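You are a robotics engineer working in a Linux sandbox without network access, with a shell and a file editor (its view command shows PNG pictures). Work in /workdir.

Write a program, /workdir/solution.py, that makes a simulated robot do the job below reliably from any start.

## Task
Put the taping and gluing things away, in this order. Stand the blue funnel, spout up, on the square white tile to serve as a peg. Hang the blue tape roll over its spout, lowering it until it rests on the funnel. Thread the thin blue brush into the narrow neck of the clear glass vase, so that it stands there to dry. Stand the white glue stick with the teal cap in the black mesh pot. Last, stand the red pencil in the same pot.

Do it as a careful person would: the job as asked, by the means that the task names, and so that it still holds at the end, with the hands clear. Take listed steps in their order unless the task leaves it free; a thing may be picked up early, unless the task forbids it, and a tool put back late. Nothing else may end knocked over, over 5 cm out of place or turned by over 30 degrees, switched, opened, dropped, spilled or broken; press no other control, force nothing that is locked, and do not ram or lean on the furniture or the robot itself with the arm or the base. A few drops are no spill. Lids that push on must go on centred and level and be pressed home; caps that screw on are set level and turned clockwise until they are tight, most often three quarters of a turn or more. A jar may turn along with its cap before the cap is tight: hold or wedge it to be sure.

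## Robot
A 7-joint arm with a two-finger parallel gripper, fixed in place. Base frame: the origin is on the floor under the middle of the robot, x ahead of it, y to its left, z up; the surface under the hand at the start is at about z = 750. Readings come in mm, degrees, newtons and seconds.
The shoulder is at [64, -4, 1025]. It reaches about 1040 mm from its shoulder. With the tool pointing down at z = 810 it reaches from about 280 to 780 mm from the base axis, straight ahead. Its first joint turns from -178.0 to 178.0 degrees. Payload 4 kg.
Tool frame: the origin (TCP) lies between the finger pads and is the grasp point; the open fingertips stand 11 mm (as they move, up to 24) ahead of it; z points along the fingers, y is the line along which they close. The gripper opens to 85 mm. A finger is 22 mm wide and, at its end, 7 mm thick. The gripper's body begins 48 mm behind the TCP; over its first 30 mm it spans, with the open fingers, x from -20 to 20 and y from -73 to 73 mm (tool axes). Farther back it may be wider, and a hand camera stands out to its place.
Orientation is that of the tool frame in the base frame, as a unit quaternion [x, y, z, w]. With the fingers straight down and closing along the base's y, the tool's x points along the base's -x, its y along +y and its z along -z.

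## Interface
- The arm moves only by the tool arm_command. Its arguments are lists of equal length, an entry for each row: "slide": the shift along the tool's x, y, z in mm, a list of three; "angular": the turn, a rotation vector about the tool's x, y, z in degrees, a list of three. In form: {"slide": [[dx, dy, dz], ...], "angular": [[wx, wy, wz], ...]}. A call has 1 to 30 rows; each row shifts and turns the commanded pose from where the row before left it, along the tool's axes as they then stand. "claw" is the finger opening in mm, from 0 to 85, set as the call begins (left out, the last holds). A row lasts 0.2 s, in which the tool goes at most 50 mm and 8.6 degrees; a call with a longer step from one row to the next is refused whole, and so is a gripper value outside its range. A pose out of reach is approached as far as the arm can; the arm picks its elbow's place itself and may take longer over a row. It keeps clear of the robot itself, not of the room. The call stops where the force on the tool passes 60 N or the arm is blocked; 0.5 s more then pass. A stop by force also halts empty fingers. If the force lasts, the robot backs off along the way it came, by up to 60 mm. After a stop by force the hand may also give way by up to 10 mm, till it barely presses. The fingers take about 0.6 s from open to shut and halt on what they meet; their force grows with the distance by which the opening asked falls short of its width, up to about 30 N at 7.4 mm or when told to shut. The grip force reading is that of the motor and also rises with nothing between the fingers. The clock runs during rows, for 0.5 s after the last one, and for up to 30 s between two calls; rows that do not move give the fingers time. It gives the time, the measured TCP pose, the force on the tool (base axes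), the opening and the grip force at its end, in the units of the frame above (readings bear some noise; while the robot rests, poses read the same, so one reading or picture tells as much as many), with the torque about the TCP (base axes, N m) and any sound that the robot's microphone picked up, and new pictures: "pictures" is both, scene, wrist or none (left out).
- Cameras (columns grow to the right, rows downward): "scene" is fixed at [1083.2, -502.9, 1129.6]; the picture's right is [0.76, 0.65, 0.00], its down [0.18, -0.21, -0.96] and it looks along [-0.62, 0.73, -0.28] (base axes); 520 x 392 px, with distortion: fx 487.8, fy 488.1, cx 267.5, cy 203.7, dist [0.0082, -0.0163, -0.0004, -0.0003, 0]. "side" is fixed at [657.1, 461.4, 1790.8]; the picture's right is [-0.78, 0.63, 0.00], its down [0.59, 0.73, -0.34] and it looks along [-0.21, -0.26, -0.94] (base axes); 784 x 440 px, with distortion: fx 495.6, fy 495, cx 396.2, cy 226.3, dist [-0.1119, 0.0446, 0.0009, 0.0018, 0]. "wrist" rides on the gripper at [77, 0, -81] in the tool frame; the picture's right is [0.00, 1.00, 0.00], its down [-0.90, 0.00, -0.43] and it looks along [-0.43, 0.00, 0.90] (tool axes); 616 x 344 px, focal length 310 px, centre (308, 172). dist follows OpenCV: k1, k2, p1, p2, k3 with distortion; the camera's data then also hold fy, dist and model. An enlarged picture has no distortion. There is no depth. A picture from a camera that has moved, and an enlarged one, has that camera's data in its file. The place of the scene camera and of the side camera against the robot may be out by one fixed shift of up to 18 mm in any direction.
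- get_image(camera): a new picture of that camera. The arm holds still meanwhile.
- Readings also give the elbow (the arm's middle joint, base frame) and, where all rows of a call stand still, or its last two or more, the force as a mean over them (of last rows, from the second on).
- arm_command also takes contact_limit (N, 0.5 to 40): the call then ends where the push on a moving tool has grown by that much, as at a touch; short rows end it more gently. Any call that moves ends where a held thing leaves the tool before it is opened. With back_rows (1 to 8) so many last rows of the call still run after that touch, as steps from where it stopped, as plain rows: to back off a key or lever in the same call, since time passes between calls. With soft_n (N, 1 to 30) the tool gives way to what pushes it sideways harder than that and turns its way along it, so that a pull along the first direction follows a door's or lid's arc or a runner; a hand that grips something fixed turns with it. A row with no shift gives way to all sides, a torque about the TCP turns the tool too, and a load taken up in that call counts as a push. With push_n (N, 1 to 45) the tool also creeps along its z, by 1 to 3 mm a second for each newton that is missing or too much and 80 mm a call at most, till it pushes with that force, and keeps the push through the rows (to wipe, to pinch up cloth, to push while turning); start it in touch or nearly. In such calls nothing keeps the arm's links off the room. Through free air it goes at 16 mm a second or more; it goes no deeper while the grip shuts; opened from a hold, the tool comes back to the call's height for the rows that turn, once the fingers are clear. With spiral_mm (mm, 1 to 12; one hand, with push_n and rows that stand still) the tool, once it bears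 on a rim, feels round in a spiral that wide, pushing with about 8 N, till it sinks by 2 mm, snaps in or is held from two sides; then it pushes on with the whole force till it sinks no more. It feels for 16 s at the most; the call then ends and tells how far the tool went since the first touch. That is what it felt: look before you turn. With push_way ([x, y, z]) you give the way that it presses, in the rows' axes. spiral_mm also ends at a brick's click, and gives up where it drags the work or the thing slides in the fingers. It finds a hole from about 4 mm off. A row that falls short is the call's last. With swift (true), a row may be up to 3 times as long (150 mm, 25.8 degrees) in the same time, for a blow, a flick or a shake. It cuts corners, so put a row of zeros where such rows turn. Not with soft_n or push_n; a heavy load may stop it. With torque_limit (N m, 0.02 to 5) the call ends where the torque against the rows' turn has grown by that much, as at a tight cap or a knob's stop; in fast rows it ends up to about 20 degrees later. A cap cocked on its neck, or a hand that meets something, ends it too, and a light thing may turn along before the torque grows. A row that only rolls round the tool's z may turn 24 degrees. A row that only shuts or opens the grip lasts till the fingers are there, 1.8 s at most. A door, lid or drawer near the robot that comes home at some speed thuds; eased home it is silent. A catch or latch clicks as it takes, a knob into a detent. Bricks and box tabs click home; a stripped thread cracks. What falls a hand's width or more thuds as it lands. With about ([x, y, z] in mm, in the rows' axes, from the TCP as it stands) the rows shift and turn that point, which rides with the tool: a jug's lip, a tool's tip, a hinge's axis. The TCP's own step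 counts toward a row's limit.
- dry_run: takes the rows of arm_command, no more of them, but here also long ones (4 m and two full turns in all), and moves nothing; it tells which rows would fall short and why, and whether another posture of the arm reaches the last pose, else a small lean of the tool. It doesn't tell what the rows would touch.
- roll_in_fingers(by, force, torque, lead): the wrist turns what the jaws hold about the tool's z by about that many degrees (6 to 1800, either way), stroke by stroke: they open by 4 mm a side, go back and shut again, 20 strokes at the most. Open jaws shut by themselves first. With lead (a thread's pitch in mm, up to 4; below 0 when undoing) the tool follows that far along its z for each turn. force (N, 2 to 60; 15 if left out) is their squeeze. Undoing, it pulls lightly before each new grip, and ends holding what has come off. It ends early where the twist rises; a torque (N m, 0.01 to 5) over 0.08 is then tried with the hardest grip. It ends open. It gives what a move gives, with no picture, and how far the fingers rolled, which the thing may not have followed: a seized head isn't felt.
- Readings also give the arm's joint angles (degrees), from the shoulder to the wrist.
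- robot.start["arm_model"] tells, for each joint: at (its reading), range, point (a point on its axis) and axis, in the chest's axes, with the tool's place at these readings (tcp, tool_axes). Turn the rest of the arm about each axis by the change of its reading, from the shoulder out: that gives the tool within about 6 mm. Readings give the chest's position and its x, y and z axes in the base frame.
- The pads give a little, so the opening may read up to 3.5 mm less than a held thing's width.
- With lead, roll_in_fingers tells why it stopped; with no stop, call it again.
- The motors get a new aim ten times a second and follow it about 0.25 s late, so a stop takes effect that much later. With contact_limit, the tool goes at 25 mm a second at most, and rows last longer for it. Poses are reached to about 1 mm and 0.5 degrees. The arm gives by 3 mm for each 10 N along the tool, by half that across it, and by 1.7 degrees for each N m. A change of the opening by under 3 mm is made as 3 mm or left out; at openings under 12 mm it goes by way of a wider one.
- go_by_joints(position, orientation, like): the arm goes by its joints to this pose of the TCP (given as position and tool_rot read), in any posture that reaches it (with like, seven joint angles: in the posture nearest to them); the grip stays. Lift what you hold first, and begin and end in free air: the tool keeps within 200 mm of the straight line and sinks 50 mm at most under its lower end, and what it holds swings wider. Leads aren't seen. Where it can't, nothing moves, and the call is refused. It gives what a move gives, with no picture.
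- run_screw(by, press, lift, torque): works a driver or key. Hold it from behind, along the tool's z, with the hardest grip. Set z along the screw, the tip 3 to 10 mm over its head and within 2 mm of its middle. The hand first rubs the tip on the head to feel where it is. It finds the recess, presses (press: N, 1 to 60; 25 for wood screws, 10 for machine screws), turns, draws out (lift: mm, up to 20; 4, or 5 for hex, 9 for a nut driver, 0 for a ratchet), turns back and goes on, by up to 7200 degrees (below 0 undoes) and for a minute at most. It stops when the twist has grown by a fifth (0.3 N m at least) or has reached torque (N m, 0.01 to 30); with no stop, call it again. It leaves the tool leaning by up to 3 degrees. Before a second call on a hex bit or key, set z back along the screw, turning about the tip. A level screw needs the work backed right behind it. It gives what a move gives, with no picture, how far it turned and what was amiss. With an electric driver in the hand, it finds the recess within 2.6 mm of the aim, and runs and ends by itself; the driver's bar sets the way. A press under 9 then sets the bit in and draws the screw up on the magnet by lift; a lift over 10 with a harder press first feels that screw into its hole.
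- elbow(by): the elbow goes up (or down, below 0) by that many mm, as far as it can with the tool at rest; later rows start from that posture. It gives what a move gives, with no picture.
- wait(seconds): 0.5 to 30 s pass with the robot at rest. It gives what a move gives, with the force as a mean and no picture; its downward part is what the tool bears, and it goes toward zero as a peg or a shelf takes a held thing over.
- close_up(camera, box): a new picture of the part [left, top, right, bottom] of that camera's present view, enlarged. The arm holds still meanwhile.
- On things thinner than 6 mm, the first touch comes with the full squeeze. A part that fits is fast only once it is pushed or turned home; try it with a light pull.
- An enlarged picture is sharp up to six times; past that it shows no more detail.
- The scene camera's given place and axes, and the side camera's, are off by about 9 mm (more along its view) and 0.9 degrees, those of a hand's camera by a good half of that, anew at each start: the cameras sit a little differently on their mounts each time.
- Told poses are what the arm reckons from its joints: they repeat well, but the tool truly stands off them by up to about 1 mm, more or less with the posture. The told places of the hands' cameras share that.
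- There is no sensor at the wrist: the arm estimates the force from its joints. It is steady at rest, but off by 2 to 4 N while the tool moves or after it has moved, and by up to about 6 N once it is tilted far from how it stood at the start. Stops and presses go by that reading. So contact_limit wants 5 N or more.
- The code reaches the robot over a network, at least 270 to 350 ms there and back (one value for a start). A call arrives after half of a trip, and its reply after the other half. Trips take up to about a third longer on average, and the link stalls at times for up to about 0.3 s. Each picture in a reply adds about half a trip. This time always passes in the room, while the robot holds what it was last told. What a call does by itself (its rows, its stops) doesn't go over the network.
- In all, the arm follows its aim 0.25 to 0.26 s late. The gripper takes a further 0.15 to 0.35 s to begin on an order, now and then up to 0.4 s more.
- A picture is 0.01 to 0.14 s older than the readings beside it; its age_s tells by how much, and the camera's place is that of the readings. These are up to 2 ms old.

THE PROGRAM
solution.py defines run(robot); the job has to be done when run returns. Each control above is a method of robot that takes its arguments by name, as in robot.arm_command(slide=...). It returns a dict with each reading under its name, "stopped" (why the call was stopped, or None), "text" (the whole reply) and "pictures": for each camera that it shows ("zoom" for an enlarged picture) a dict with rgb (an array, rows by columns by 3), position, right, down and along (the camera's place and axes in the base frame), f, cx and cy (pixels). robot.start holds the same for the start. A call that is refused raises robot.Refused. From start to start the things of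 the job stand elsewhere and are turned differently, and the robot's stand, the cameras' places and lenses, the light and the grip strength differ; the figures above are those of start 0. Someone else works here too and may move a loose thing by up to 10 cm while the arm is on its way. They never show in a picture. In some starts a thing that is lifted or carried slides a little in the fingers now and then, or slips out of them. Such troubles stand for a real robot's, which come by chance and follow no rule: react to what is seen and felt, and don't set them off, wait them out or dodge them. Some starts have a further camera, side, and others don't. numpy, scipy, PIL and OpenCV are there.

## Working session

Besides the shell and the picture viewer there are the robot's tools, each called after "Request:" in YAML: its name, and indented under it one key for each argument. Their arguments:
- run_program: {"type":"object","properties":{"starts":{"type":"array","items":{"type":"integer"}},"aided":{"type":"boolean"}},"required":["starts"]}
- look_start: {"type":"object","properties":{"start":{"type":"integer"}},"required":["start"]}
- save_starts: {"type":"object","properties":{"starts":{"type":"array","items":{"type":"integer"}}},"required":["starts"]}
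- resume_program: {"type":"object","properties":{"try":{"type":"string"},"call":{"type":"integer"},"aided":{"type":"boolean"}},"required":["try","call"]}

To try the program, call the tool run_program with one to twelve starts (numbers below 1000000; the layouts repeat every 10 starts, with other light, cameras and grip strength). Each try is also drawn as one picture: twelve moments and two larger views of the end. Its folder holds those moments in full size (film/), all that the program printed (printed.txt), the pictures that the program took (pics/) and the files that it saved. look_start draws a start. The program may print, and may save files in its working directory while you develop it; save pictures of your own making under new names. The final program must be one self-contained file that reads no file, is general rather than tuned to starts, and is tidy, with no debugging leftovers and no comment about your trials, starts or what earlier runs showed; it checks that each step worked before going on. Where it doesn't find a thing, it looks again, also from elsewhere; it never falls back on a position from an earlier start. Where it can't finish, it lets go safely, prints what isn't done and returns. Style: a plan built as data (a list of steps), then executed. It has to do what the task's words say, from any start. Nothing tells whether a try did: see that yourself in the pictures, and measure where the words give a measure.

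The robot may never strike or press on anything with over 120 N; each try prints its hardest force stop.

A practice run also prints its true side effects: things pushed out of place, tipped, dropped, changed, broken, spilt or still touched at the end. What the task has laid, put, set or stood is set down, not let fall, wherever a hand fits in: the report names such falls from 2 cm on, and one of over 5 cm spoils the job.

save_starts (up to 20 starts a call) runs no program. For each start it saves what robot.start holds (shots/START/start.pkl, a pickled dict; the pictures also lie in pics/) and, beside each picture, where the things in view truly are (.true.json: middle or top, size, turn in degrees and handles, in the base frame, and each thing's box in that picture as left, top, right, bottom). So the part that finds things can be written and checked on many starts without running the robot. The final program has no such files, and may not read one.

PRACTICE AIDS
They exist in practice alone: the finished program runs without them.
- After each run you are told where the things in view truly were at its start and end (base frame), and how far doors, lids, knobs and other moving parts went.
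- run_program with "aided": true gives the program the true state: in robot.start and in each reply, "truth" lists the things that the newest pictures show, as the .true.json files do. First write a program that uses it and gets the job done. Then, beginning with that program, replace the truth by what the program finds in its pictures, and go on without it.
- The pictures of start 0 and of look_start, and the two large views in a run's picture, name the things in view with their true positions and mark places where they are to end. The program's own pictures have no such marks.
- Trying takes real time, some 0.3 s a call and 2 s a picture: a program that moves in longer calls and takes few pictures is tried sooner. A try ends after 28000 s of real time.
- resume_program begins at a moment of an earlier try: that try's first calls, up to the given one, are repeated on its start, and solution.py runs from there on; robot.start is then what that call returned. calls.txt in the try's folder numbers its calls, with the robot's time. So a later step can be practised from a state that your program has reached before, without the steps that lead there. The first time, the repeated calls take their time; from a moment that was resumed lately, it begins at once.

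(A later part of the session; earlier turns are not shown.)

View /workdir/v/wrist0.jpg

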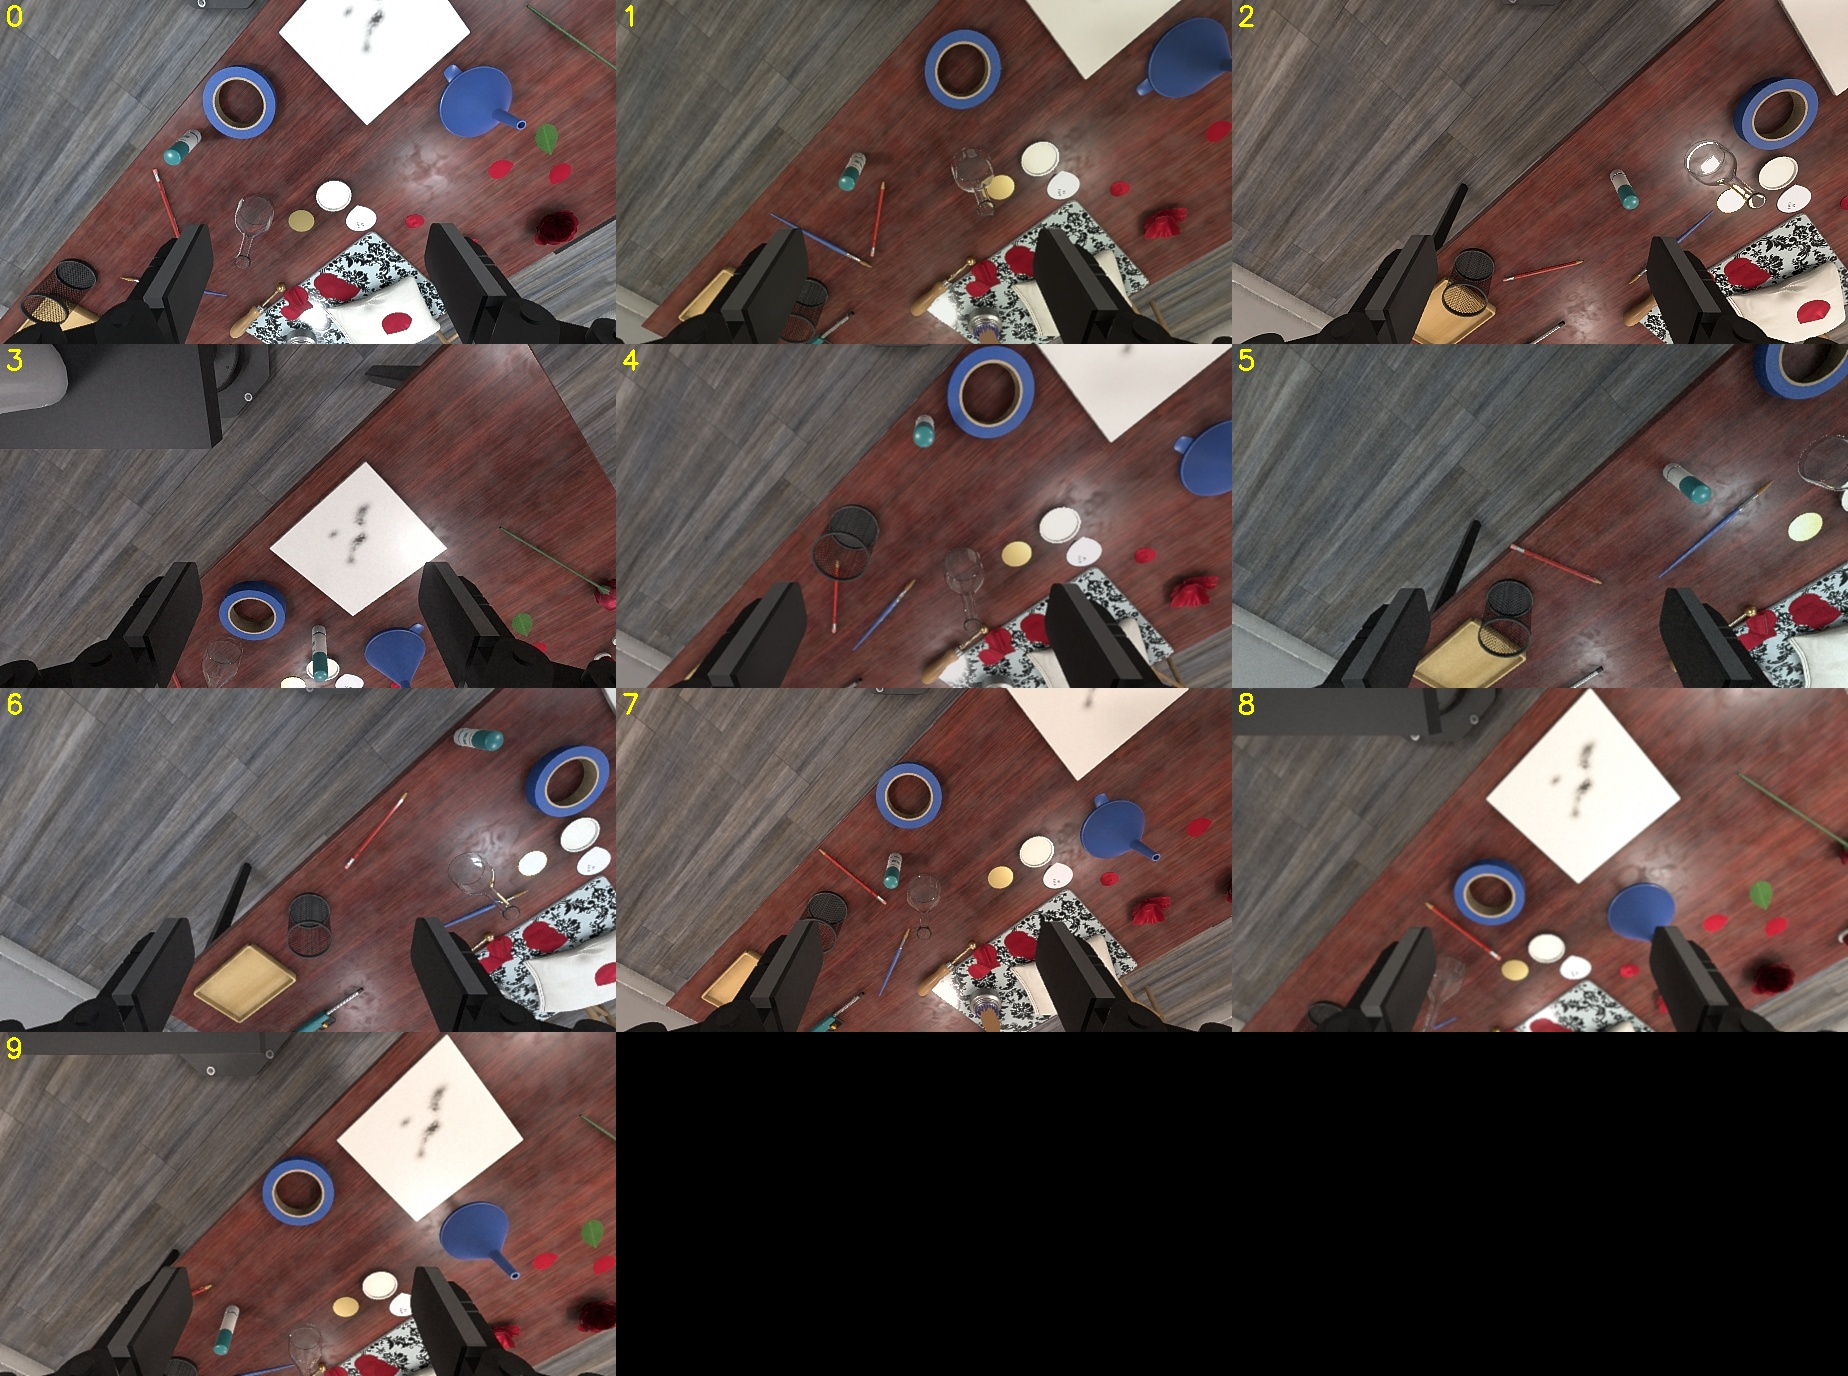

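View /workdir/v/scene0.jpg

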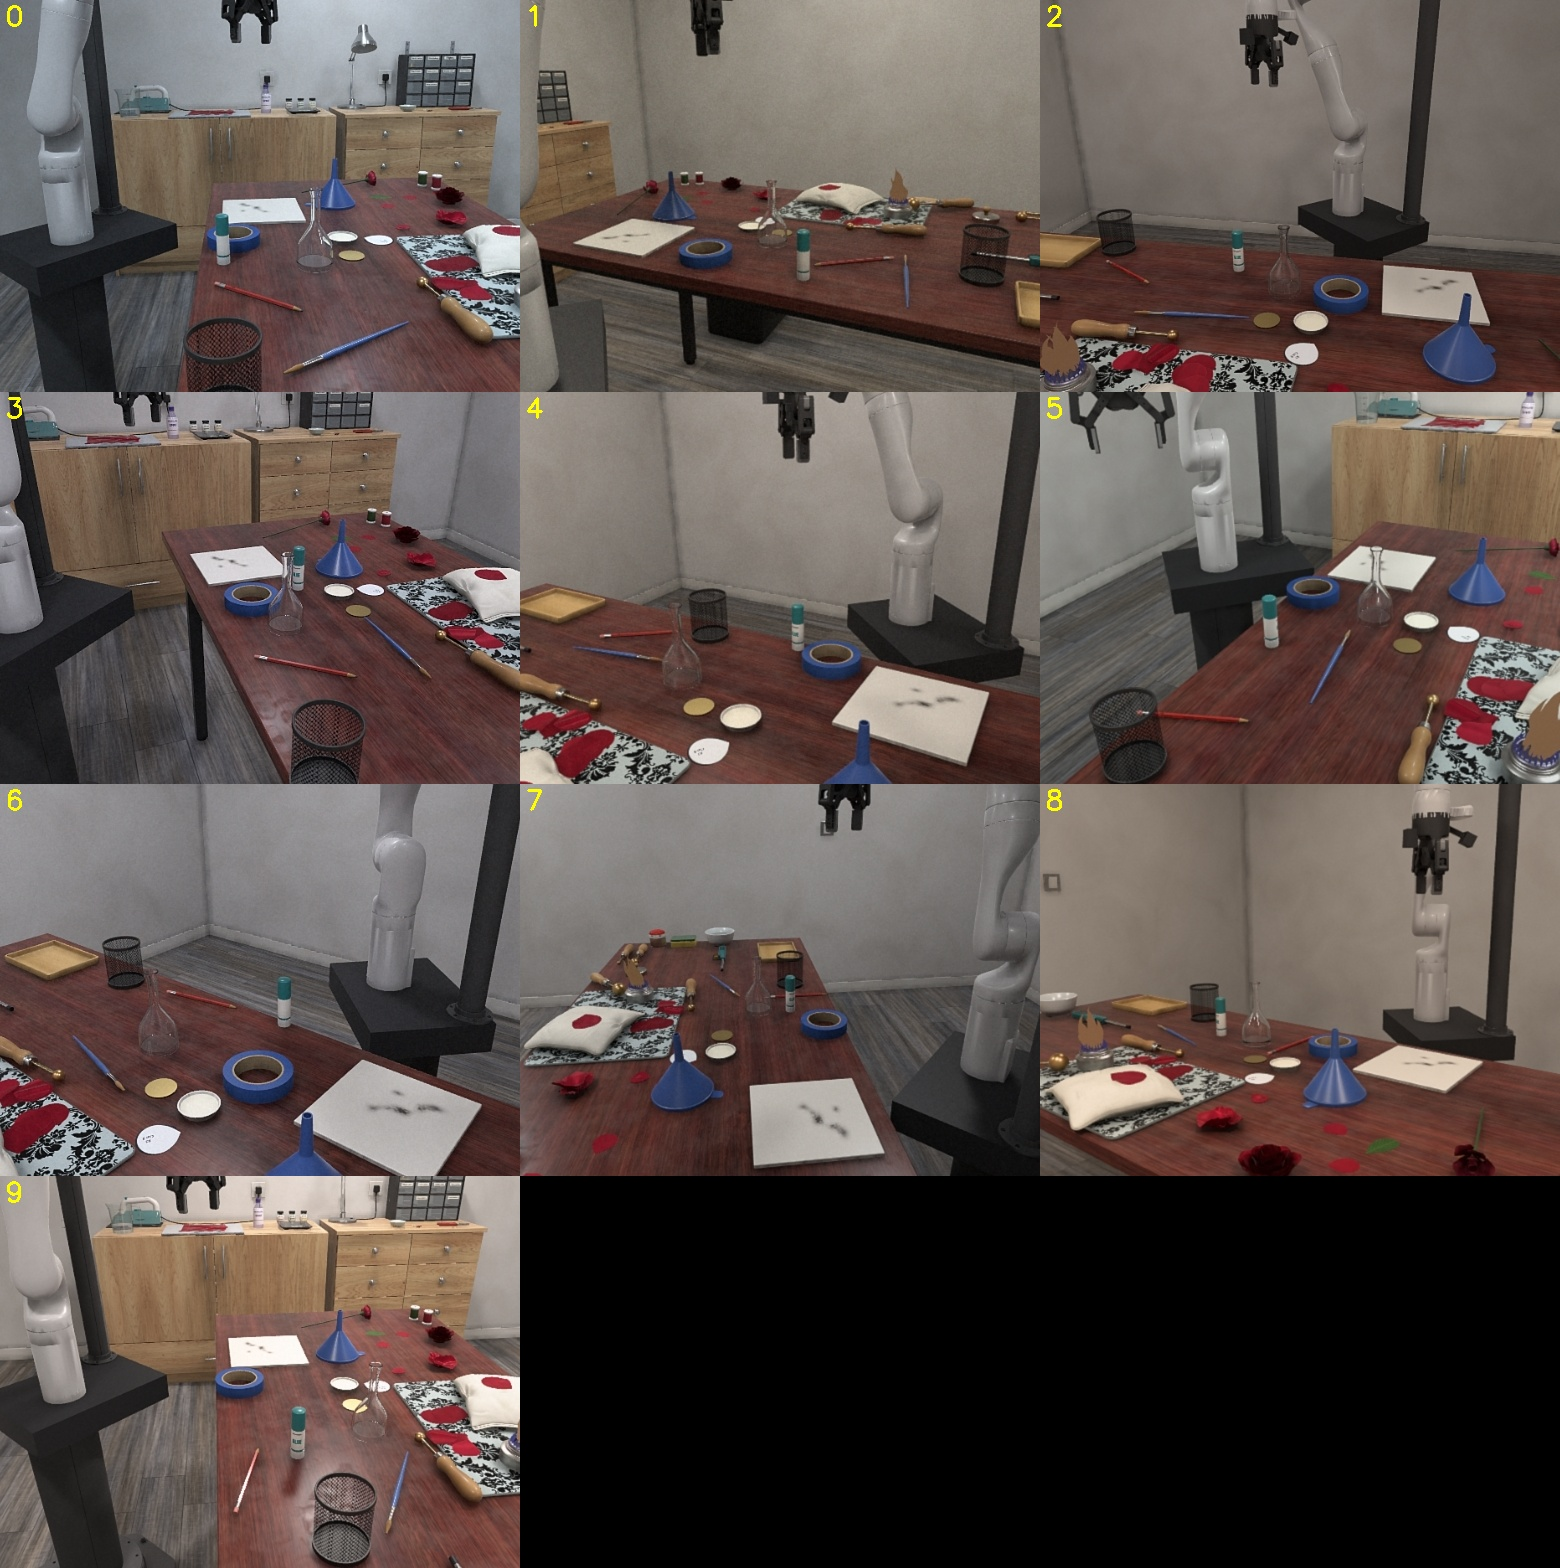

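```bash
mkdir -p /workdir/dev && cd /workdir && cat > dev/base0.py <<'EOF'
import numpy as np, cv2, pickle, time
from scipy.spatial.transform import Rotation as Rot
UP=np.array([0,0,1.])
def unit(v):
    v=np.asarray(v,float); return v/np.linalg.norm(v)
def down(yaw,pitch=0):
    """tool pointing down, camera looking toward heading yaw; pitch>0 leans the fingers toward the heading"""
    R=Rot.from_euler('z',yaw,degrees=True)*Rot.from_euler('y',-pitch,degrees=True)
    return R.as_matrix()@np.diag([-1.,1,-1])
class Arm:
    def __init__(s,robot):
        s.r=robot; s.last=robot.start; s.log=[]
    @property
    def p(s): return np.array(s.last['position'],float)
    @property
    def R(s): return Rot.from_quat(s.last['tool_rot']).as_matrix()
    def rows(s,p,R,step=40,turn=8):
        p0,R0=s.p,s.R
        w=Rot.from_matrix(R0.T@R).as_rotvec()
        n=int(max(1,np.ceil(np.linalg.norm(p-p0)/step),np.ceil(np.degrees(np.linalg.norm(w))/turn)))
        sl=[];an=[]
        for i in range(n):
            Ri=R0@Rot.from_rotvec(w*i/n).as_matrix()
            sl.append((Ri.T@(p-p0)/n).tolist()); an.append((np.degrees(w)/n).tolist())
        return sl,an
    def move(s,p,R=None,step=40,**kw):
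        p=np.array(p,float); R=s.R if R is None else R
        while True:
            sl,an=s.rows(p,R,step)
            s.last=s.r.arm_command(slide=sl[:30],angular=an[:30],**kw)
            if len(sl)<=30 or s.last['stopped']: break
        print('move',np.round(p,1),'err',np.round(s.p-p,1),'rot %.2f'%np.degrees(Rot.from_matrix(s.R.T@R).magnitude()),s.last['stopped'],s.last['joint angles'],s.last['contact_force'],s.last['width'],s.last['t'])
        return s.last
    def claw(s,w):
        s.last=s.r.arm_command(slide=[[0,0,0]],angular=[[0,0,0]],claw=w)
        print('claw',w,s.last['width'],s.last['grasp_force'],s.last['t'])
    def keep(s,tag,rep):
        for c,p in rep['pictures'].items():
            s.log.append(dict(tag=tag,cam=c,pic=p,p=s.p,R=s.R,w=s.last['width'],truth=rep.get('truth')))
        return rep
    def pic(s,tag,cam='wrist'):
        return s.keep(tag,s.r.get_image(camera=cam))
    def zoom(s,tag,cam,box):
        return s.keep(tag,s.r.close_up(camera=cam,box=[int(b) for b in box]))
    def save(s):
        pickle.dump(s.log,open('log.pkl','wb'))
def proj(pic,P):
    d=np.asarray(P,float)-pic['position']
    z=d@pic['along']
    return np.stack([pic['cx']+pic['f']*(d@pic['right'])/z,pic['cy']+pic['f']*(d@pic['down'])/z],-1)
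def truth(rep):
    t=rep['truth']
    t=t['things'] if isinstance(t,dict) else t
    return {x['name']:x for x in t if 'centre' in x}
EOF
cat > dev/x1.py <<'EOF'
def run(robot):
    a=Arm(robot)
    T=truth(robot.start)
    print(robot.start['truth'])
    sc=robot.start['pictures']['scene']
    for n in ['funnel','bud vase','pen pot','glue stick','masking tape','glue brush','pencil']:
        c=proj(sc,T[n]['centre']); d=np.linalg.norm(sc['position']-T[n]['centre'])
        h=max(T[n]['size'])*0.65*sc['f']/d
        box=[max(0,c[0]-h),max(0,c[1]-h),min(519,c[0]+h),min(391,c[1]+h)]
        r=a.zoom(n,'scene',box)
        print(n,box,{k:(v.shape if k=='rgb' else v) for k,v in r['pictures']['zoom'].items()})
    print(r['text'])
    r=a.zoom('full','wrist',[0,0,616,344]); print({k:(v.shape if k=='rgb' else v) for k,v in r['pictures']['zoom'].items()})
    r=a.zoom('half','wrist',[150,80,450,250]); print({k:(v.shape if k=='rgb' else v) for k,v in r['pictures']['zoom'].items()})
    for n in ['funnel','masking tape','bud vase','glue stick','pencil','glue brush','pen pot']:
        c=np.array(T[n]['centre']); az=np.degrees(np.arctan2(c[1],c[0]))
        R=down(az)
        p=c-R@np.array([77,0,-81.])-(R@unit([-.43,0,.9]))*290
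        a.move(p,R)
        r=a.pic(n)
        a.zoom(n,'wrist',[188,52,428,292])
    print(a.last['text'])
    print(r['text'])
    p=a.p
    c=proj(sc,p+[0,0,70]); h=100
    for w in (85,40,20,0):
        a.claw(w); a.pic('claw%d'%w)
        a.zoom('claw%d'%w,'scene',[max(0,c[0]-h),max(0,c[1]-h),min(519,c[0]+h),min(391,c[1]+h)])
    d=robot.dry_run(slide=[[0,0,100],[-400,0,0]],angular=[[0,0,0],[0,0,0]])
    print(d)
    a.save()
EOF
cat dev/base0.py dev/x1.py > solution.py
```

```text
(no output)
```

Request:
run_program:
  starts: [1]
  aided: true

```text
start 1: the program ran to its end; ended at 38 s after 43 calls; force stops 0; side effects: none; picture: runs/002_start1/film.png
truly, at the start (base frame, mm): funnel middle [365.0, 644.0, 812.0], turned -49.0 degrees; ceramic tile top [247.0, 502.0, 758.0], turned -45.0 degrees; masking tape middle [375.0, 307.0, 762.0], turned -176.0 degrees; glue brush middle [704.0, 51.0, 755.0], turned 56.0 degrees; bud vase middle [536.0, 334.0, 825.0], turned 31.0 degrees; glue stick middle [527.0, 135.0, 798.0], turned -136.0 degrees; pen pot middle [841.0, 2.0, 799.0], turned -41.0 degrees; pencil middle [655.0, 161.0, 754.0], turned 169.0 degrees
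truly, at the end (base frame, mm): funnel middle [365.0, 644.0, 812.0], turned -49.0 degrees; ceramic tile top [247.0, 502.0, 758.0], turned -45.0 degrees; masking tape middle [375.0, 307.0, 762.0], turned -176.0 degrees; glue brush middle [704.0, 51.0, 755.0], turned 56.0 degrees; bud vase middle [536.0, 334.0, 825.0], turned 31.0 degrees; glue stick middle [527.0, 135.0, 798.0], turned -136.0 degrees; pen pot middle [841.0, 2.0, 799.0], turned -41.0 degrees; pencil middle [655.0, 161.0, 754.0], turned 169.0 degrees; petal tray middle [884.0, -176.0, 759.0], turned -45.0 degrees; long lighter middle [999.0, 13.0, 760.0], turned -45.0 degrees; small ball iron middle [814.0, 291.0, 763.0], turned -40.0 degrees; silk petal middle [828.0, 367.0, 757.0], its own corners [[804.0, 363.0, 758.0], [820.0, 342.0, 757.0], [853.0, 366.0, 757.0], [820.0, 398.0, 760.0]], 100% lying open; silk petal middle [779.0, 377.0, 759.0], its own corners [[754.0, 380.0, 757.0], [777.0, 350.0, 757.0], [804.0, 386.0, 761.0], [777.0, 401.0, 757.0]], 100% lying open; silk petal middle [775.0, 379.0, 756.0], its own corners [[748.0, 381.0, 756.0], [776.0, 349.0, 756.0], [804.0, 380.0, 757.0], [777.0, 406.0, 756.0]], 100% lying open; silk petal middle [805.0, 388.0, 756.0], its own corners [[780.0, 386.0, 756.0], [803.0, 361.0, 756.0], [826.0, 384.0, 757.0], [812.0, 418.0, 757.0]], 100% lying open
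truly, parts that move: lighter trigger slides from 0 (shut) to 8 (open) mm: -0 at the start, -0 to -0 on the way, -0 at the end
{'name': 'masking tape', 'centre': [375.0, 307.0, 762.0], 'size': [112.0, 112.0, 25.0], 'yaw': -176.0, 'tilt': 0, 'foot_top_z': [750.0, 775.0]}, {'name': 'glue brush', 'centre': [704.0, 51.0, 755.0], 'size': [225.0, 9.0, 10.0], 'yaw': 56.0, 'tilt': 0, 'foot_top_z': [750.0, 760.0]}, {'name': 'bud vase', 'centre': [536.0, 334.0, 825.0], 'size': [69.0, 69.0, 150.0], 'yaw': 31.0, 'tilt': 0, 'foot_top_z': [750.0, 900.0]}, {'name': 'glue stick', 'centre': [527.0, 135.0, 798.0], 'size': [25.0, 24.0, 97.0], 'yaw': -136.0, 'tilt': 0, 'foot_top_z': [750.0, 847.0]}, {'name': 'pen pot', 'centre': [841.0, 2.0, 799.0], 'size': [80.0, 80.0, 98.0], 'yaw': -41.0, 'tilt': 0, 'foot_top_z': [750.0, 848.0]}, {'name': 'pencil', 'centre': [655.0, 161.0, 754.0], 'size': [172.0, 8.0, 8.0], 'yaw': 169.0, 'tilt': 0, 'foot_top_z': [750.0, 758.0]}, {'name': 'petal tray', 'centre': [884.0, -176.0, 759.0], 'size': [200.0, 140.0, 18.0], 'yaw': -45.0, 'tilt': 0, 'foot_top_z': [750.0, 768.0]}, {'name': 'long lighter', 'centre': [999.0, 13.0, 760.0], 'size': [255.0, 47.0, 20.0], 'yaw': -45.0, 'tilt': 0, 'foot_top_z': [750.0, 770.0]}, {'name': 'small ball iron', 'centre': [814.0, 291.0, 763.0], 'size': [194.0, 29.0, 29.0], 'yaw': -40.0, 'tilt': 2, 'foot_top_z': [745.0, 781.0]}, {'name': 'silk petal', 'centre': [828.0, 367.0, 757.0], 'corners': [[853.0, 366.0, 757.0], [820.0, 398.0, 760.0], [804.0, 360.0, 758.0], [827.0, 342.0, 757.0]], 'top_z': 760.0, 'own_corners': [[804.0, 363.0, 758.0], [820.0, 342.0, 757.0], [853.0, 366.0, 757.0], [820.0, 398.0, 760.0]], 'lies_open': 1.0}, {'name': 'silk petal', 'centre': [779.0, 377.0, 759.0], 'corners': [[803.0, 392.0, 763.0], [765.0, 398.0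, 757.0], [755.0, 373.0, 762.0], [780.0, 350.0, 758.0]], 'top_z': 763.0, 'own_corners': [[754.0, 380.0, 757.0], [777.0, 350.0, 757.0], [804.0, 386.0, 761.0], [777.0, 401.0, 757.0]], 'lies_open': 1.0}, {'name': 'silk petal', 'centre': [775.0, 379.0, 756.0], 'corners': [[804.0, 380.0, 757.0], [777.0, 406.0, 756.0], [748.0, 381.0, 756.0], [776.0, 349.0, 756.0]], 'top_z': 757.0, 'own_corners': [[748.0, 381.0, 756.0], [776.0, 349.0, 756.0], [804.0, 380.0, 757.0], [777.0, 406.0, 756.0]], 'lies_open': 1.0}, {'name': 'silk petal', 'centre': [805.0, 388.0, 756.0], 'corners': [[812.0, 418.0, 757.0], [781.0, 389.0, 756.0], [799.0, 361.0, 756.0], [824.0, 377.0, 757.0]], 'top_z': 757.0, 'own_corners': [[780.0, 386.0, 756.0], [803.0, 361.0, 756.0], [826.0, 384.0, 757.0], [812.0, 418.0, 757.0]], 'lies_open': 1.0}], 'pictures': {}}
```

```bash
cd /workdir; ls runs/002_start1 ; cut -c1-420 runs/002_start1/printed.txt; cat runs/002_start1/calls.txt | cut -c1-100 | head -20
```

```text
calls.txt
film
film.png
log.pkl
pics
printed.txt
solution.py
[{'name': 'funnel', 'centre': [365.0, 644.0, 812.0], 'size': [135.0, 115.0, 125.0], 'yaw': -49.0, 'tilt': 0, 'foot_top_z': [750.0, 875.0]}, {'name': 'ceramic tile', 'top': [247.0, 502.0, 758.0], 'size': [196.0, 196.0], 'yaw': -45.0}, {'name': 'masking tape', 'centre': [375.0, 307.0, 762.0], 'size': [112.0, 112.0, 25.0], 'yaw': -176.0, 'tilt': 0, 'foot_top_z': [750.0, 775.0]}, {'name': 'glue brush', 'centre': [704.0, 
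funnel [np.float64(123.36662109066907), np.float64(170.4655779809928), np.float64(184.4737142912349), np.float64(231.57267118155863)] {'position': array([ 205.5, -636.1, 1146.3]), 'right': array([ 0.9316, -0.3636,  0.    ]), 'down': array([-0.0959, -0.2458, -0.9646]), 'along': array([ 0.3507,  0.8986, -0.2638]), 'f': 2980.4, 'cx': 991.5, 'cy': 216.4, 'age_s': 0.086, 'rgb': (392, 520, 3)}
bud vase [np.float64(205.9797744359645), np.float64(178.79061831968795), np.float64(290.2225919821111), np.float64(263.0334358658346)] {'position': array([ 205.5, -636.1, 1146.3]), 'right': array([ 0.9316, -0.3636,  0.    ]), 'down': array([-0.0959, -0.2458, -0.9646]), 'along': array([ 0.3507,  0.8986, -0.2638]), 'f': 2138.4, 'cx': 352.0, 'cy': 118.3, 'age_s': 0.045, 'rgb': (392, 520, 3)}
pen pot [np.float64(425.0205367776138), np.float64(234.33422771198954), np.float64(486.2642074556575), np.float64(295.5778983900332)] {'position': array([ 205.5, -636.1, 1146.3]), 'right': array([ 0.9316, -0.3636,  0.    ]), 'down': array([-0.0959, -0.2458, -0.9646]), 'along': array([ 0.3507,  0.8986, -0.2638]), 'f': 2980.4, 'cx': -946.9, 'cy': -194.5, 'age_s': 0.058, 'rgb': (392, 520, 3)}
glue stick [np.float64(245.07208596654584), np.float64(231.14109504528483), np.float64(309.71478008613656), np.float64(295.78378916487554)] {'position': array([ 205.5, -636.1, 1146.3]), 'right': array([ 0.9316, -0.3636,  0.    ]), 'down': array([-0.0959, -0.2458, -0.9646]), 'along': array([ 0.3507,  0.8986, -0.2638]), 'f': 2840.1, 'cx': 201.8, 'cy': -167.0, 'age_s': 0.1, 'rgb': (392, 520, 3)}
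masking tape [np.float64(149.6445889556319), np.float64(227.41187600001035), np.float64(215.08265030098596), np.float64(292.8499373453644)] {'position': array([ 205.5, -636.1, 1146.3]), 'right': array([ 0.9316, -0.3636,  0.    ]), 'down': array([-0.0959, -0.2458, -0.9646]), 'along': array([ 0.3507,  0.8986, -0.2638]), 'f': 2796.2, 'cx': 774.8, 'cy': -140.2, 'age_s': 0.086, 'rgb': (392, 520, 3)}
glue brush [np.float64(306.08475495445845), np.float64(214.39720189125558), np.float64(451.28141663711637), np.float64(359.5938635739135)] {'position': array([ 205.5, -636.1, 1146.3]), 'right': array([ 0.9316, -0.3636,  0.    ]), 'down': array([-0.0959, -0.2458, -0.9646]), 'along': array([ 0.3507,  0.8986, -0.2638]), 'f': 1253.7, 'cx': -39.8, 'cy': -27.9, 'age_s': 0.082, 'rgb': (392, 520, 3)}
pencil [np.float64(276.6041259070531), np.float64(217.7648925185958), np.float64(380.80786305409583), np.float64(321.9686296656385)] {'position': array([ 205.5, -636.1, 1146.3]), 'right': array([ 0.9316, -0.3636,  0.    ]), 'down': array([-0.0959, -0.2458, -0.9646]), 'along': array([ 0.3507,  0.8986, -0.2638]), 'f': 1747.9, 'cx': 32.0, 'cy': -50.2, 'age_s': 0.085, 'rgb': (392, 520, 3)}
3.77 times; it has an f, cx and cy of its own
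{'position': array([ 312.1,  246.5, 1256.5]), 'right': array([-2.e-04,  1.e+00,  6.e-04]), 'down': array([ 9.023e-01, -1.000e-04,  4.312e-01]), 'along': array([ 4.312e-01,  6.000e-04, -9.023e-01]), 'f': 310.5, 'cx': 308.0, 'cy': 172.0, 'age_s': 0.032, 'rgb': (344, 616, 3)}
{'position': array([ 312.1,  246.5, 1256.5]), 'right': array([-2.e-04,  1.e+00,  6.e-04]), 'down': array([ 9.023e-01, -1.000e-04,  4.312e-01]), 'along': array([ 4.312e-01,  6.000e-04, -9.023e-01]), 'f': 628.4, 'cx': 324.2, 'cy': 186.2, 'age_s': 0.032, 'rgb': (344, 616, 3)}
move [341.3 602.2 992.7] err [0.5 0.4 1.2] rot 0.23 None [62.2, 58.5, -14.8, 21.8, 12.7, 100.3, 172.4] [0.9, -0.1, 0.8] 85.1 7.5
move [337.8 276.6 942.7] err [ 0.4 -0.7 -0.9] rot 0.17 None [27.2, 19.7, -22.9, 105.0, 9.0, 56.9, 165.5] [0.1, 0.2, 0.4] 85.1 11.5
move [ 495.2  308.6 1005.7] err [ 1.2  0.5 -0.9] rot 0.50 None [25.4, 34.3, -18.1, 68.3, 10.0, 79.2, 169.9] [-0.9, -0.3, 0.4] 85.1 14.4
move [480.5 123.1 978.7] err [-1.5  0.4  0.6] rot 0.43 None [6.8, 21.5, -13.1, 93.2, 5.2, 65.6, 172.9] [0.2, 0.6, -0.2] 85.1 17.4
move [608.4 149.5 934.7] err [ 0.2  0.1 -0.9] rot 0.37 None [5.9, 42.0, -18.5, 67.9, 12.8, 72.4, 169.9] [-0.9, -1.0, 0.1] 85.1 20.0
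move [656.1  47.5 935.7] err [0.7 0.3 1.5] rot 0.52 None [-2.8, 45.3, -16.5, 60.3, 12.3, 75.6, 172.4] [1.5, -0.7, 0.6] 85.1 22.9
move [793.    1.9 979.7] err [-44.8  14.9 -13.9] rot 1.59 None [-1.9, 68.9, -60.6, 9.4, 57.9, 106.2, 175.1] [0.3, 0.0, -1.1] 85.1 26.7
t: 26.7
position: [748.2, 16.8, 965.8]
tool_rot: [-0.015, 1.0, 0.0, 0.001]
contact_force: [0.3, 0.0, -1.1]
torque: [-0.02, 0.09, -0.02]
width: 85.1
grasp_force: 0.0
joint angles: [-1.9, 68.9, -60.6, 9.4, 57.9, 106.2, 175.1]
elbow: [450.0, -22.0, 1182.1]
out of reach, approached as far as the arm can: row 3 (row 3: joint 7 at its end (1 is at the shoulder); short by 11.0 mm and 0.0 degrees)
joints allow a turn about the tool's z of: [350.0, 0.0]
chest position: [-0.0, 0.0, 1024.6]
chest axes: [[1.0, 0.0, 0.0], [0.0, 1.0, 0.0], [0.0, 0.0, 1.0]]
taken
claw 85 85.1 0.0 28.7
claw 40 40.0 0.1 31.4
claw 20 20.0 0.1 33.8
claw 0 0.0 23.3 36.2
{'stopped': None, 'text': 'would fall short: row 2 (row 2: joint 7 at its end (1 is at the shoulder); short by 370.0 mm and 0.0 degrees; no clear posture reaches the last pose from here)', 'would fall short': 'row 2 (row 2: joint 7 at its end (1 is at the shoulder); short by 370.0 mm and 0.0 degrees; no clear posture reaches the last pose from here)', 'truth': [{'name': 'funnel', 'centre': [365.0, 644.0, 812.0], 'siz
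1 0.3 s close_up
2 0.8 s close_up
3 1.3 s close_up
4 1.8 s close_up
5 2.3 s close_up
6 2.9 s close_up
7 3.3 s close_up
8 3.8 s close_up
9 4.3 s close_up
10 7.5 s arm_command
11 7.9 s get_image
12 8.4 s close_up
13 11.5 s arm_command
14 11.8 s get_image
15 12.3 s close_up
16 14.4 s arm_command
17 14.8 s get_image
18 15.3 s close_up
19 17.4 s arm_command
20 17.8 s get_image
```

```bash
cd /workdir; cat > dev/show.py <<'EOF'
import pickle,sys,cv2,numpy as np
def mont(ims,cols,out,scale=1):
    h=max(x.shape[0] for x in ims);w=max(x.shape[1] for x in ims)
    ims=[np.pad(x,((0,h-x.shape[0]),(0,w-x.shape[1]),(0,0))) for x in ims]
    ims+=[np.zeros_like(ims[0])]*(-len(ims)%cols)
    m=np.vstack([np.hstack(ims[k:k+cols]) for k in range(0,len(ims),cols)])
    if scale!=1: m=cv2.resize(m,None,fx=scale,fy=scale,interpolation=cv2.INTER_AREA if scale<1 else cv2.INTER_CUBIC)
    cv2.imwrite(out,m,[cv2.IMWRITE_JPEG_QUALITY,92])
def lab(rgb,t):
    im=np.ascontiguousarray(rgb[:,:,::-1]).copy(); cv2.putText(im,str(t),(5,18),0,0.55,(0,255,255),1); return im
if __name__=='__main__':
    L=pickle.load(open(sys.argv[1],'rb')); idx=eval(sys.argv[2])
    mont([lab(L[i]['pic']['rgb'],f"{i} {L[i]['tag']}") for i in idx if i<len(L)],int(sys.argv[3]),'v/m.jpg',float(sys.argv[4]) if len(sys.argv)>4 else 1)
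EOF
python3 dev/show.py runs/002_start1/log.pkl "[0,1,2,3,4,5,6,24,30]" 3; cp v/m.jpg v/a.jpg;  python3 dev/show.py runs/002_start1/log.pkl "[10,12,13,14,16,17,18,19,22,25,27,29]" 3
```

```text
(no output)
```

View /workdir/v/a.jpg

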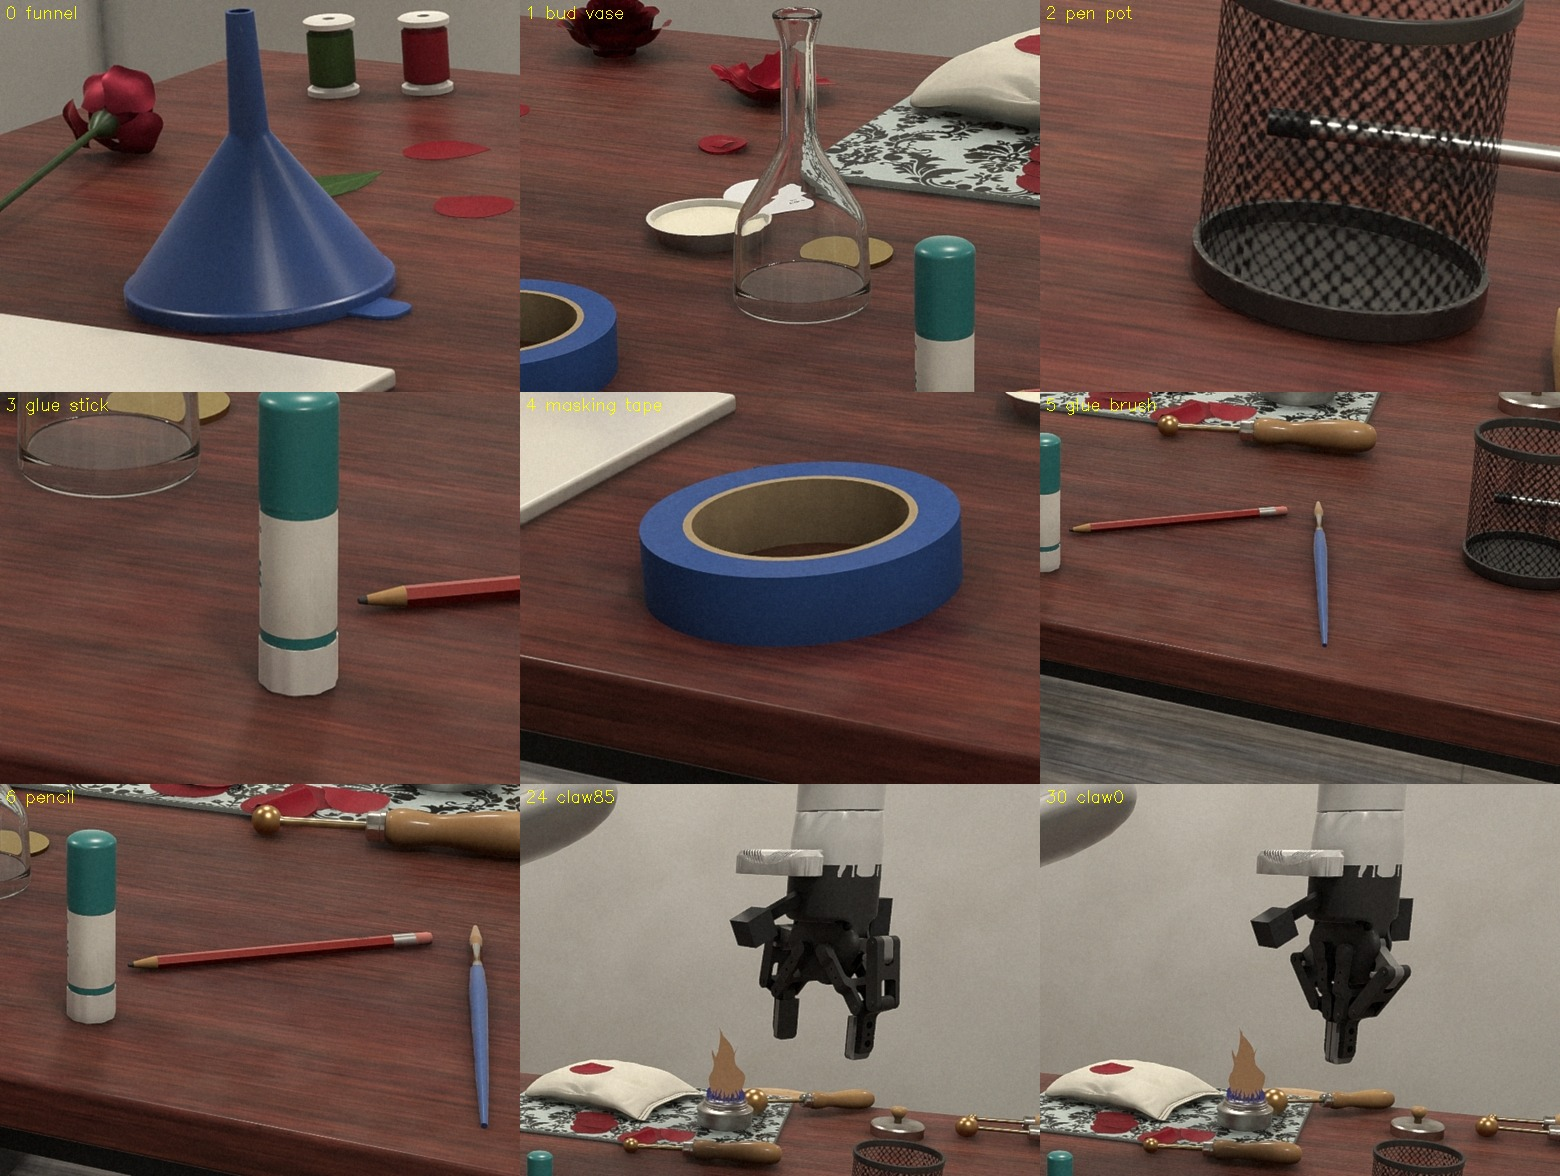

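View /workdir/v/m.jpg

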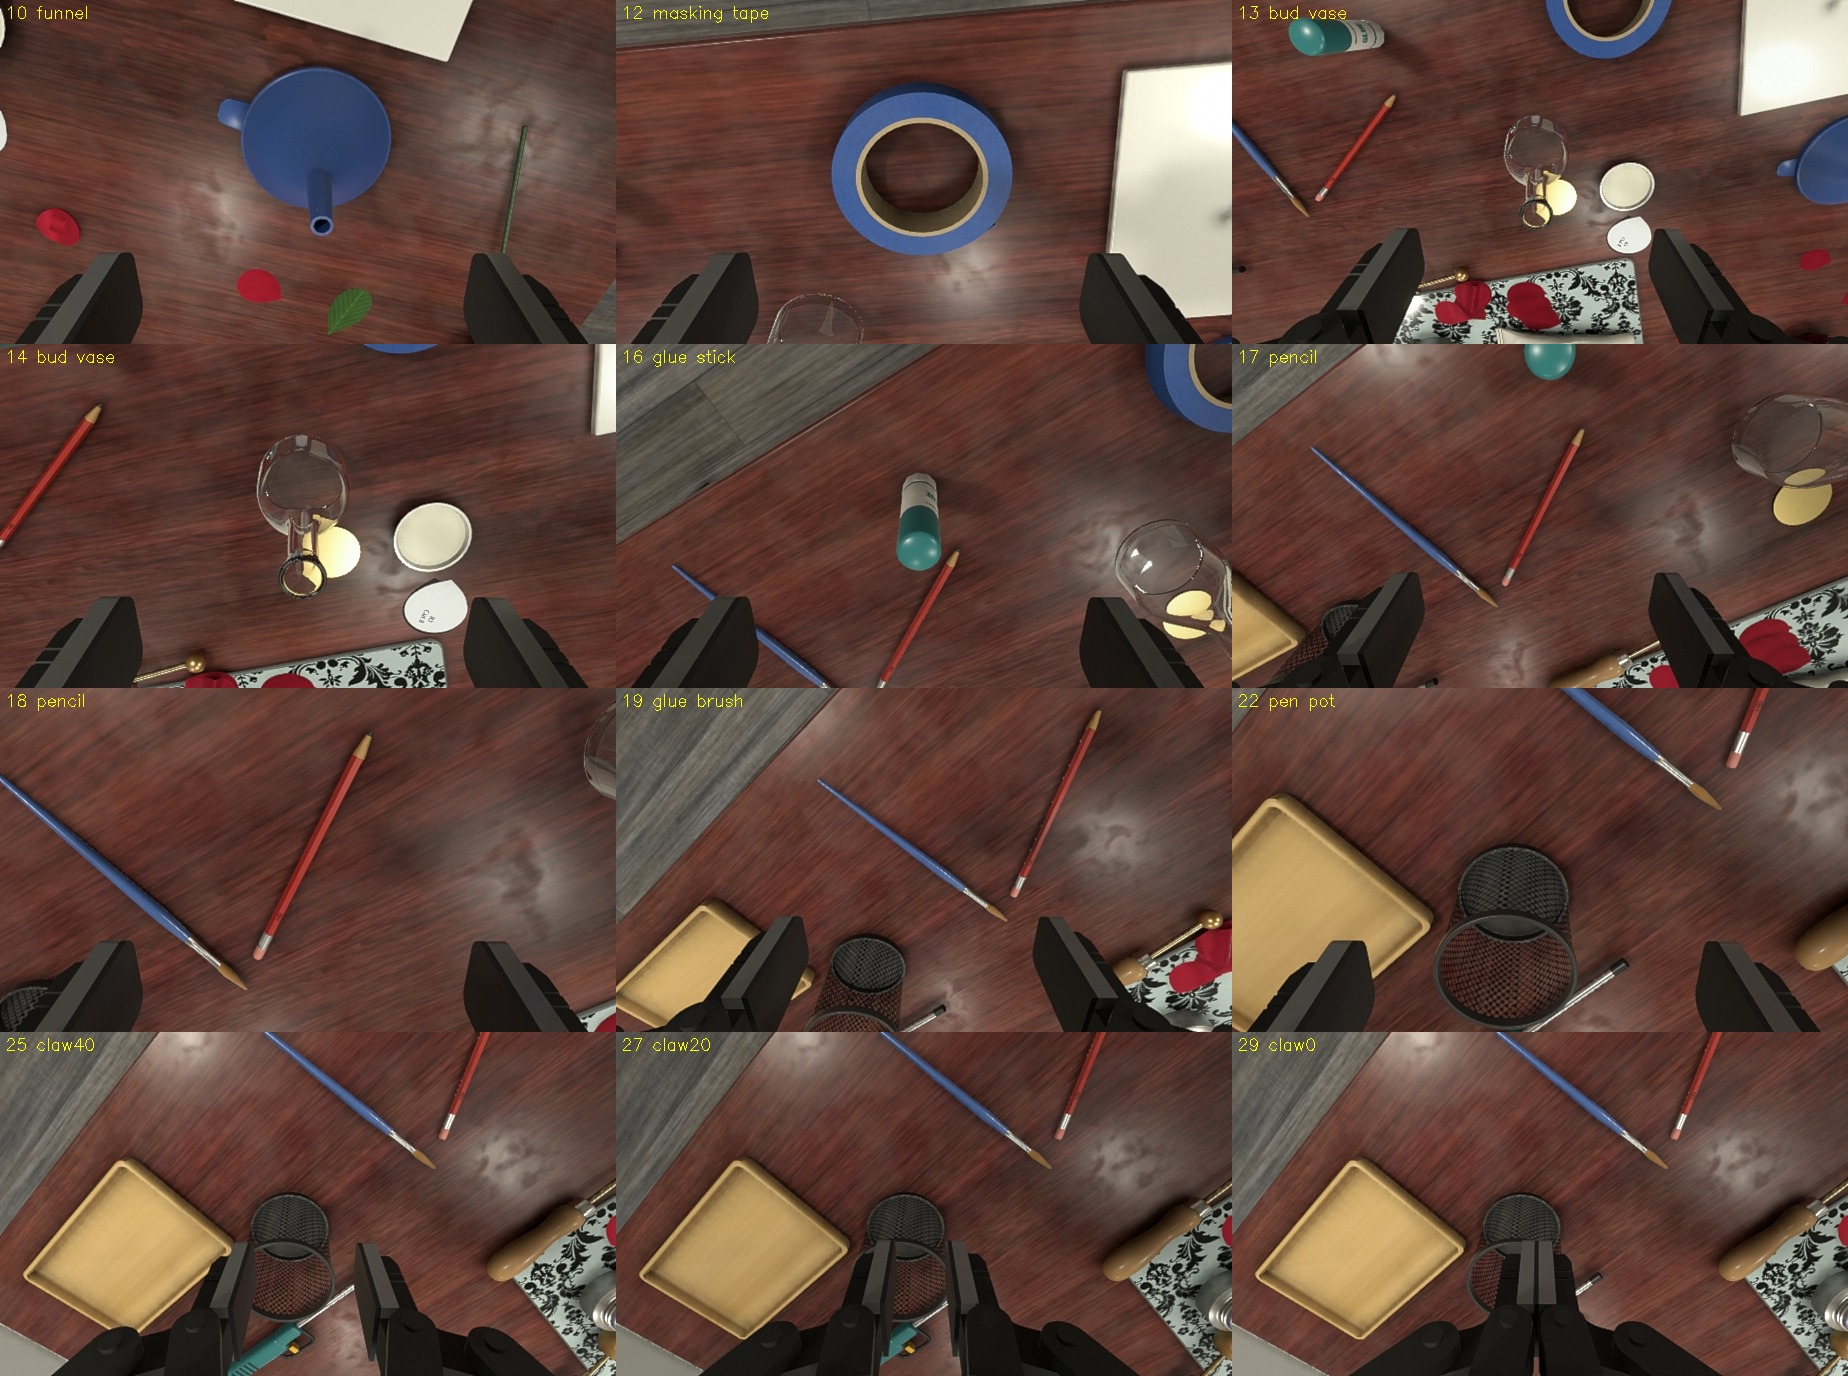

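```bash
cd /workdir; cat > dev/k0.py <<'EOF'
import pickle,numpy as np
from scipy.spatial.transform import Rotation as Rot
np.set_printoptions(precision=3,suppress=True,linewidth=150)
for s in (0,2,5):
    st=pickle.load(open(f'shots/{s}/start.pkl','rb')); m=st['arm_model']
    R=np.eye(3);t=np.zeros(3)
    for i in range(7):
        a=np.array(m['axis'][i]);p=np.array(m['point'][i])
        print(i+1,R@p+t,R@a)
        r=Rot.from_rotvec(a/np.linalg.norm(a)*np.radians(-m['at'][i])).as_matrix()
        t=R@(p-r@p)+t; R=R@r
    print(R@m['tcp']+t, R@np.array(m['tool_axes']).T, m['range'])
EOF
python3 dev/k0.py
cat > dev/x2.py <<'EOF'
def run(robot):
    a=Arm(robot)
    sc=robot.start['pictures']['scene']
    P=np.array([520,-20,1000.])
    d=P-sc['position']; az=np.degrees(np.arctan2(d[1],d[0]))
    def gj(p,R,like=None):
        t=a.last['t']
        try:
            kw={} if like is None else dict(like=like)
            a.last=robot.go_by_joints(position=list(map(float,p)),orientation=Rot.from_matrix(R).as_quat().tolist(),**kw)
            print('gj',a.p-p,np.degrees(Rot.from_matrix(a.R.T@R).magnitude()),a.last['joint angles'],a.last['t']-t); print(a.last['text'])
        except robot.Refused as e: print('refused',e)
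    for yaw,ws in ((az+90,(85,20)),(az+180,(85,45,20,8))):
        gj(P,down(yaw))
        a.move(P,down(yaw))
        for w in ws:
            a.claw(w)
            c=proj(sc,P+[0,0,85]); h=85
            a.zoom('yaw%d w%d'%(yaw-az,w),'scene',[c[0]-h*1.33,max(0,c[1]-h),c[0]+h*1.33,max(0,c[1]-h)+2*h])
            a.pic('w%d'%w)
    q=np.array(a.last['joint angles']); q[0]+=30;q[2]+=40
    gj(P,a.R,q.tolist())
    for k in range(3):
        a.move(P+[0,0,60]);a.move(P)
    gj([600,200,1050],down(60,90))
    gj([600,200,1050],down(-30,90))
    a.save()
EOF
cat dev/base0.py dev/x2.py > solution.py
```

```text
1 [  60.     0.  -128.4] [0. 0. 1.]
2 [60.027 -5.381  0.   ] [0. 1. 0.]
3 [ 59.957 -11.763 210.402] [ 0.  0. -1.]
4 [ 59.934  -5.411 420.788] [ 0.  1. -0.]
5 [ 60.01    1.011 629.202] [ 0. -0. -1.]
6 [ 59.942   1.207 735.167] [-0.  1.  0.]
7 [ 59.957   1.356 902.667] [-0.  0. -1.]
[  59.961    1.338 1044.667] [[-1. -0.  0.]
 [ 0. -1. -0.]
 [ 0. -0.  1.]] [[-175.0, 175.0], [-126.0, 126.0], [-175.0, 175.0], [2.0, 145.0], [-175.0, 175.0], [-117.0, 117.0], [-175.0, 175.0]]
1 [  60.     0.  -128.4] [0. 0. 1.]
2 [60.006 -5.385  0.   ] [0. 1. 0.]
3 [ 60.008 -11.791 210.339] [ 0.  0. -1.]
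4 [ 59.921  -5.386 420.718] [ 0.  1. -0.]
5 [ 59.896   0.949 629.135] [-0. -0. -1.]
6 [ 59.89    1.103 735.08 ] [-0.  1. -0.]
7 [ 59.886   1.289 902.481] [-0.  0. -1.]
[  59.869    1.283 1044.581] [[-1.  0.  0.]
 [-0. -1. -0.]
 [ 0. -0.  1.]] [[-175.0, 175.0], [-126.0, 126.0], [-175.0, 175.0], [2.0, 145.0], [-175.0, 175.0], [-117.0, 117.0], [-175.0, 175.0]]
1 [  60.     0.  -128.4] [0. 0. 1.]
2 [59.974 -5.4    0.   ] [0. 1. 0.]
3 [ 60.011 -11.728 210.35 ] [ 0. -0. -1.]
4 [ 59.941  -5.392 420.753] [ 0.  1. -0.]
5 [ 59.916   0.982 629.251] [ 0. -0. -1.]
6 [ 59.904   1.14  735.193] [0. 1. 0.]
7 [ 59.913   1.393 902.593] [ 0.  0. -1.]
[  59.813    1.458 1044.693] [[-1. -0. -0.]
 [ 0. -1. -0.]
 [-0. -0.  1.]] [[-175.0, 175.0], [-126.0, 126.0], [-175.0, 175.0], [2.0, 145.0], [-175.0, 175.0], [-117.0, 117.0], [-175.0, 175.0]]
```

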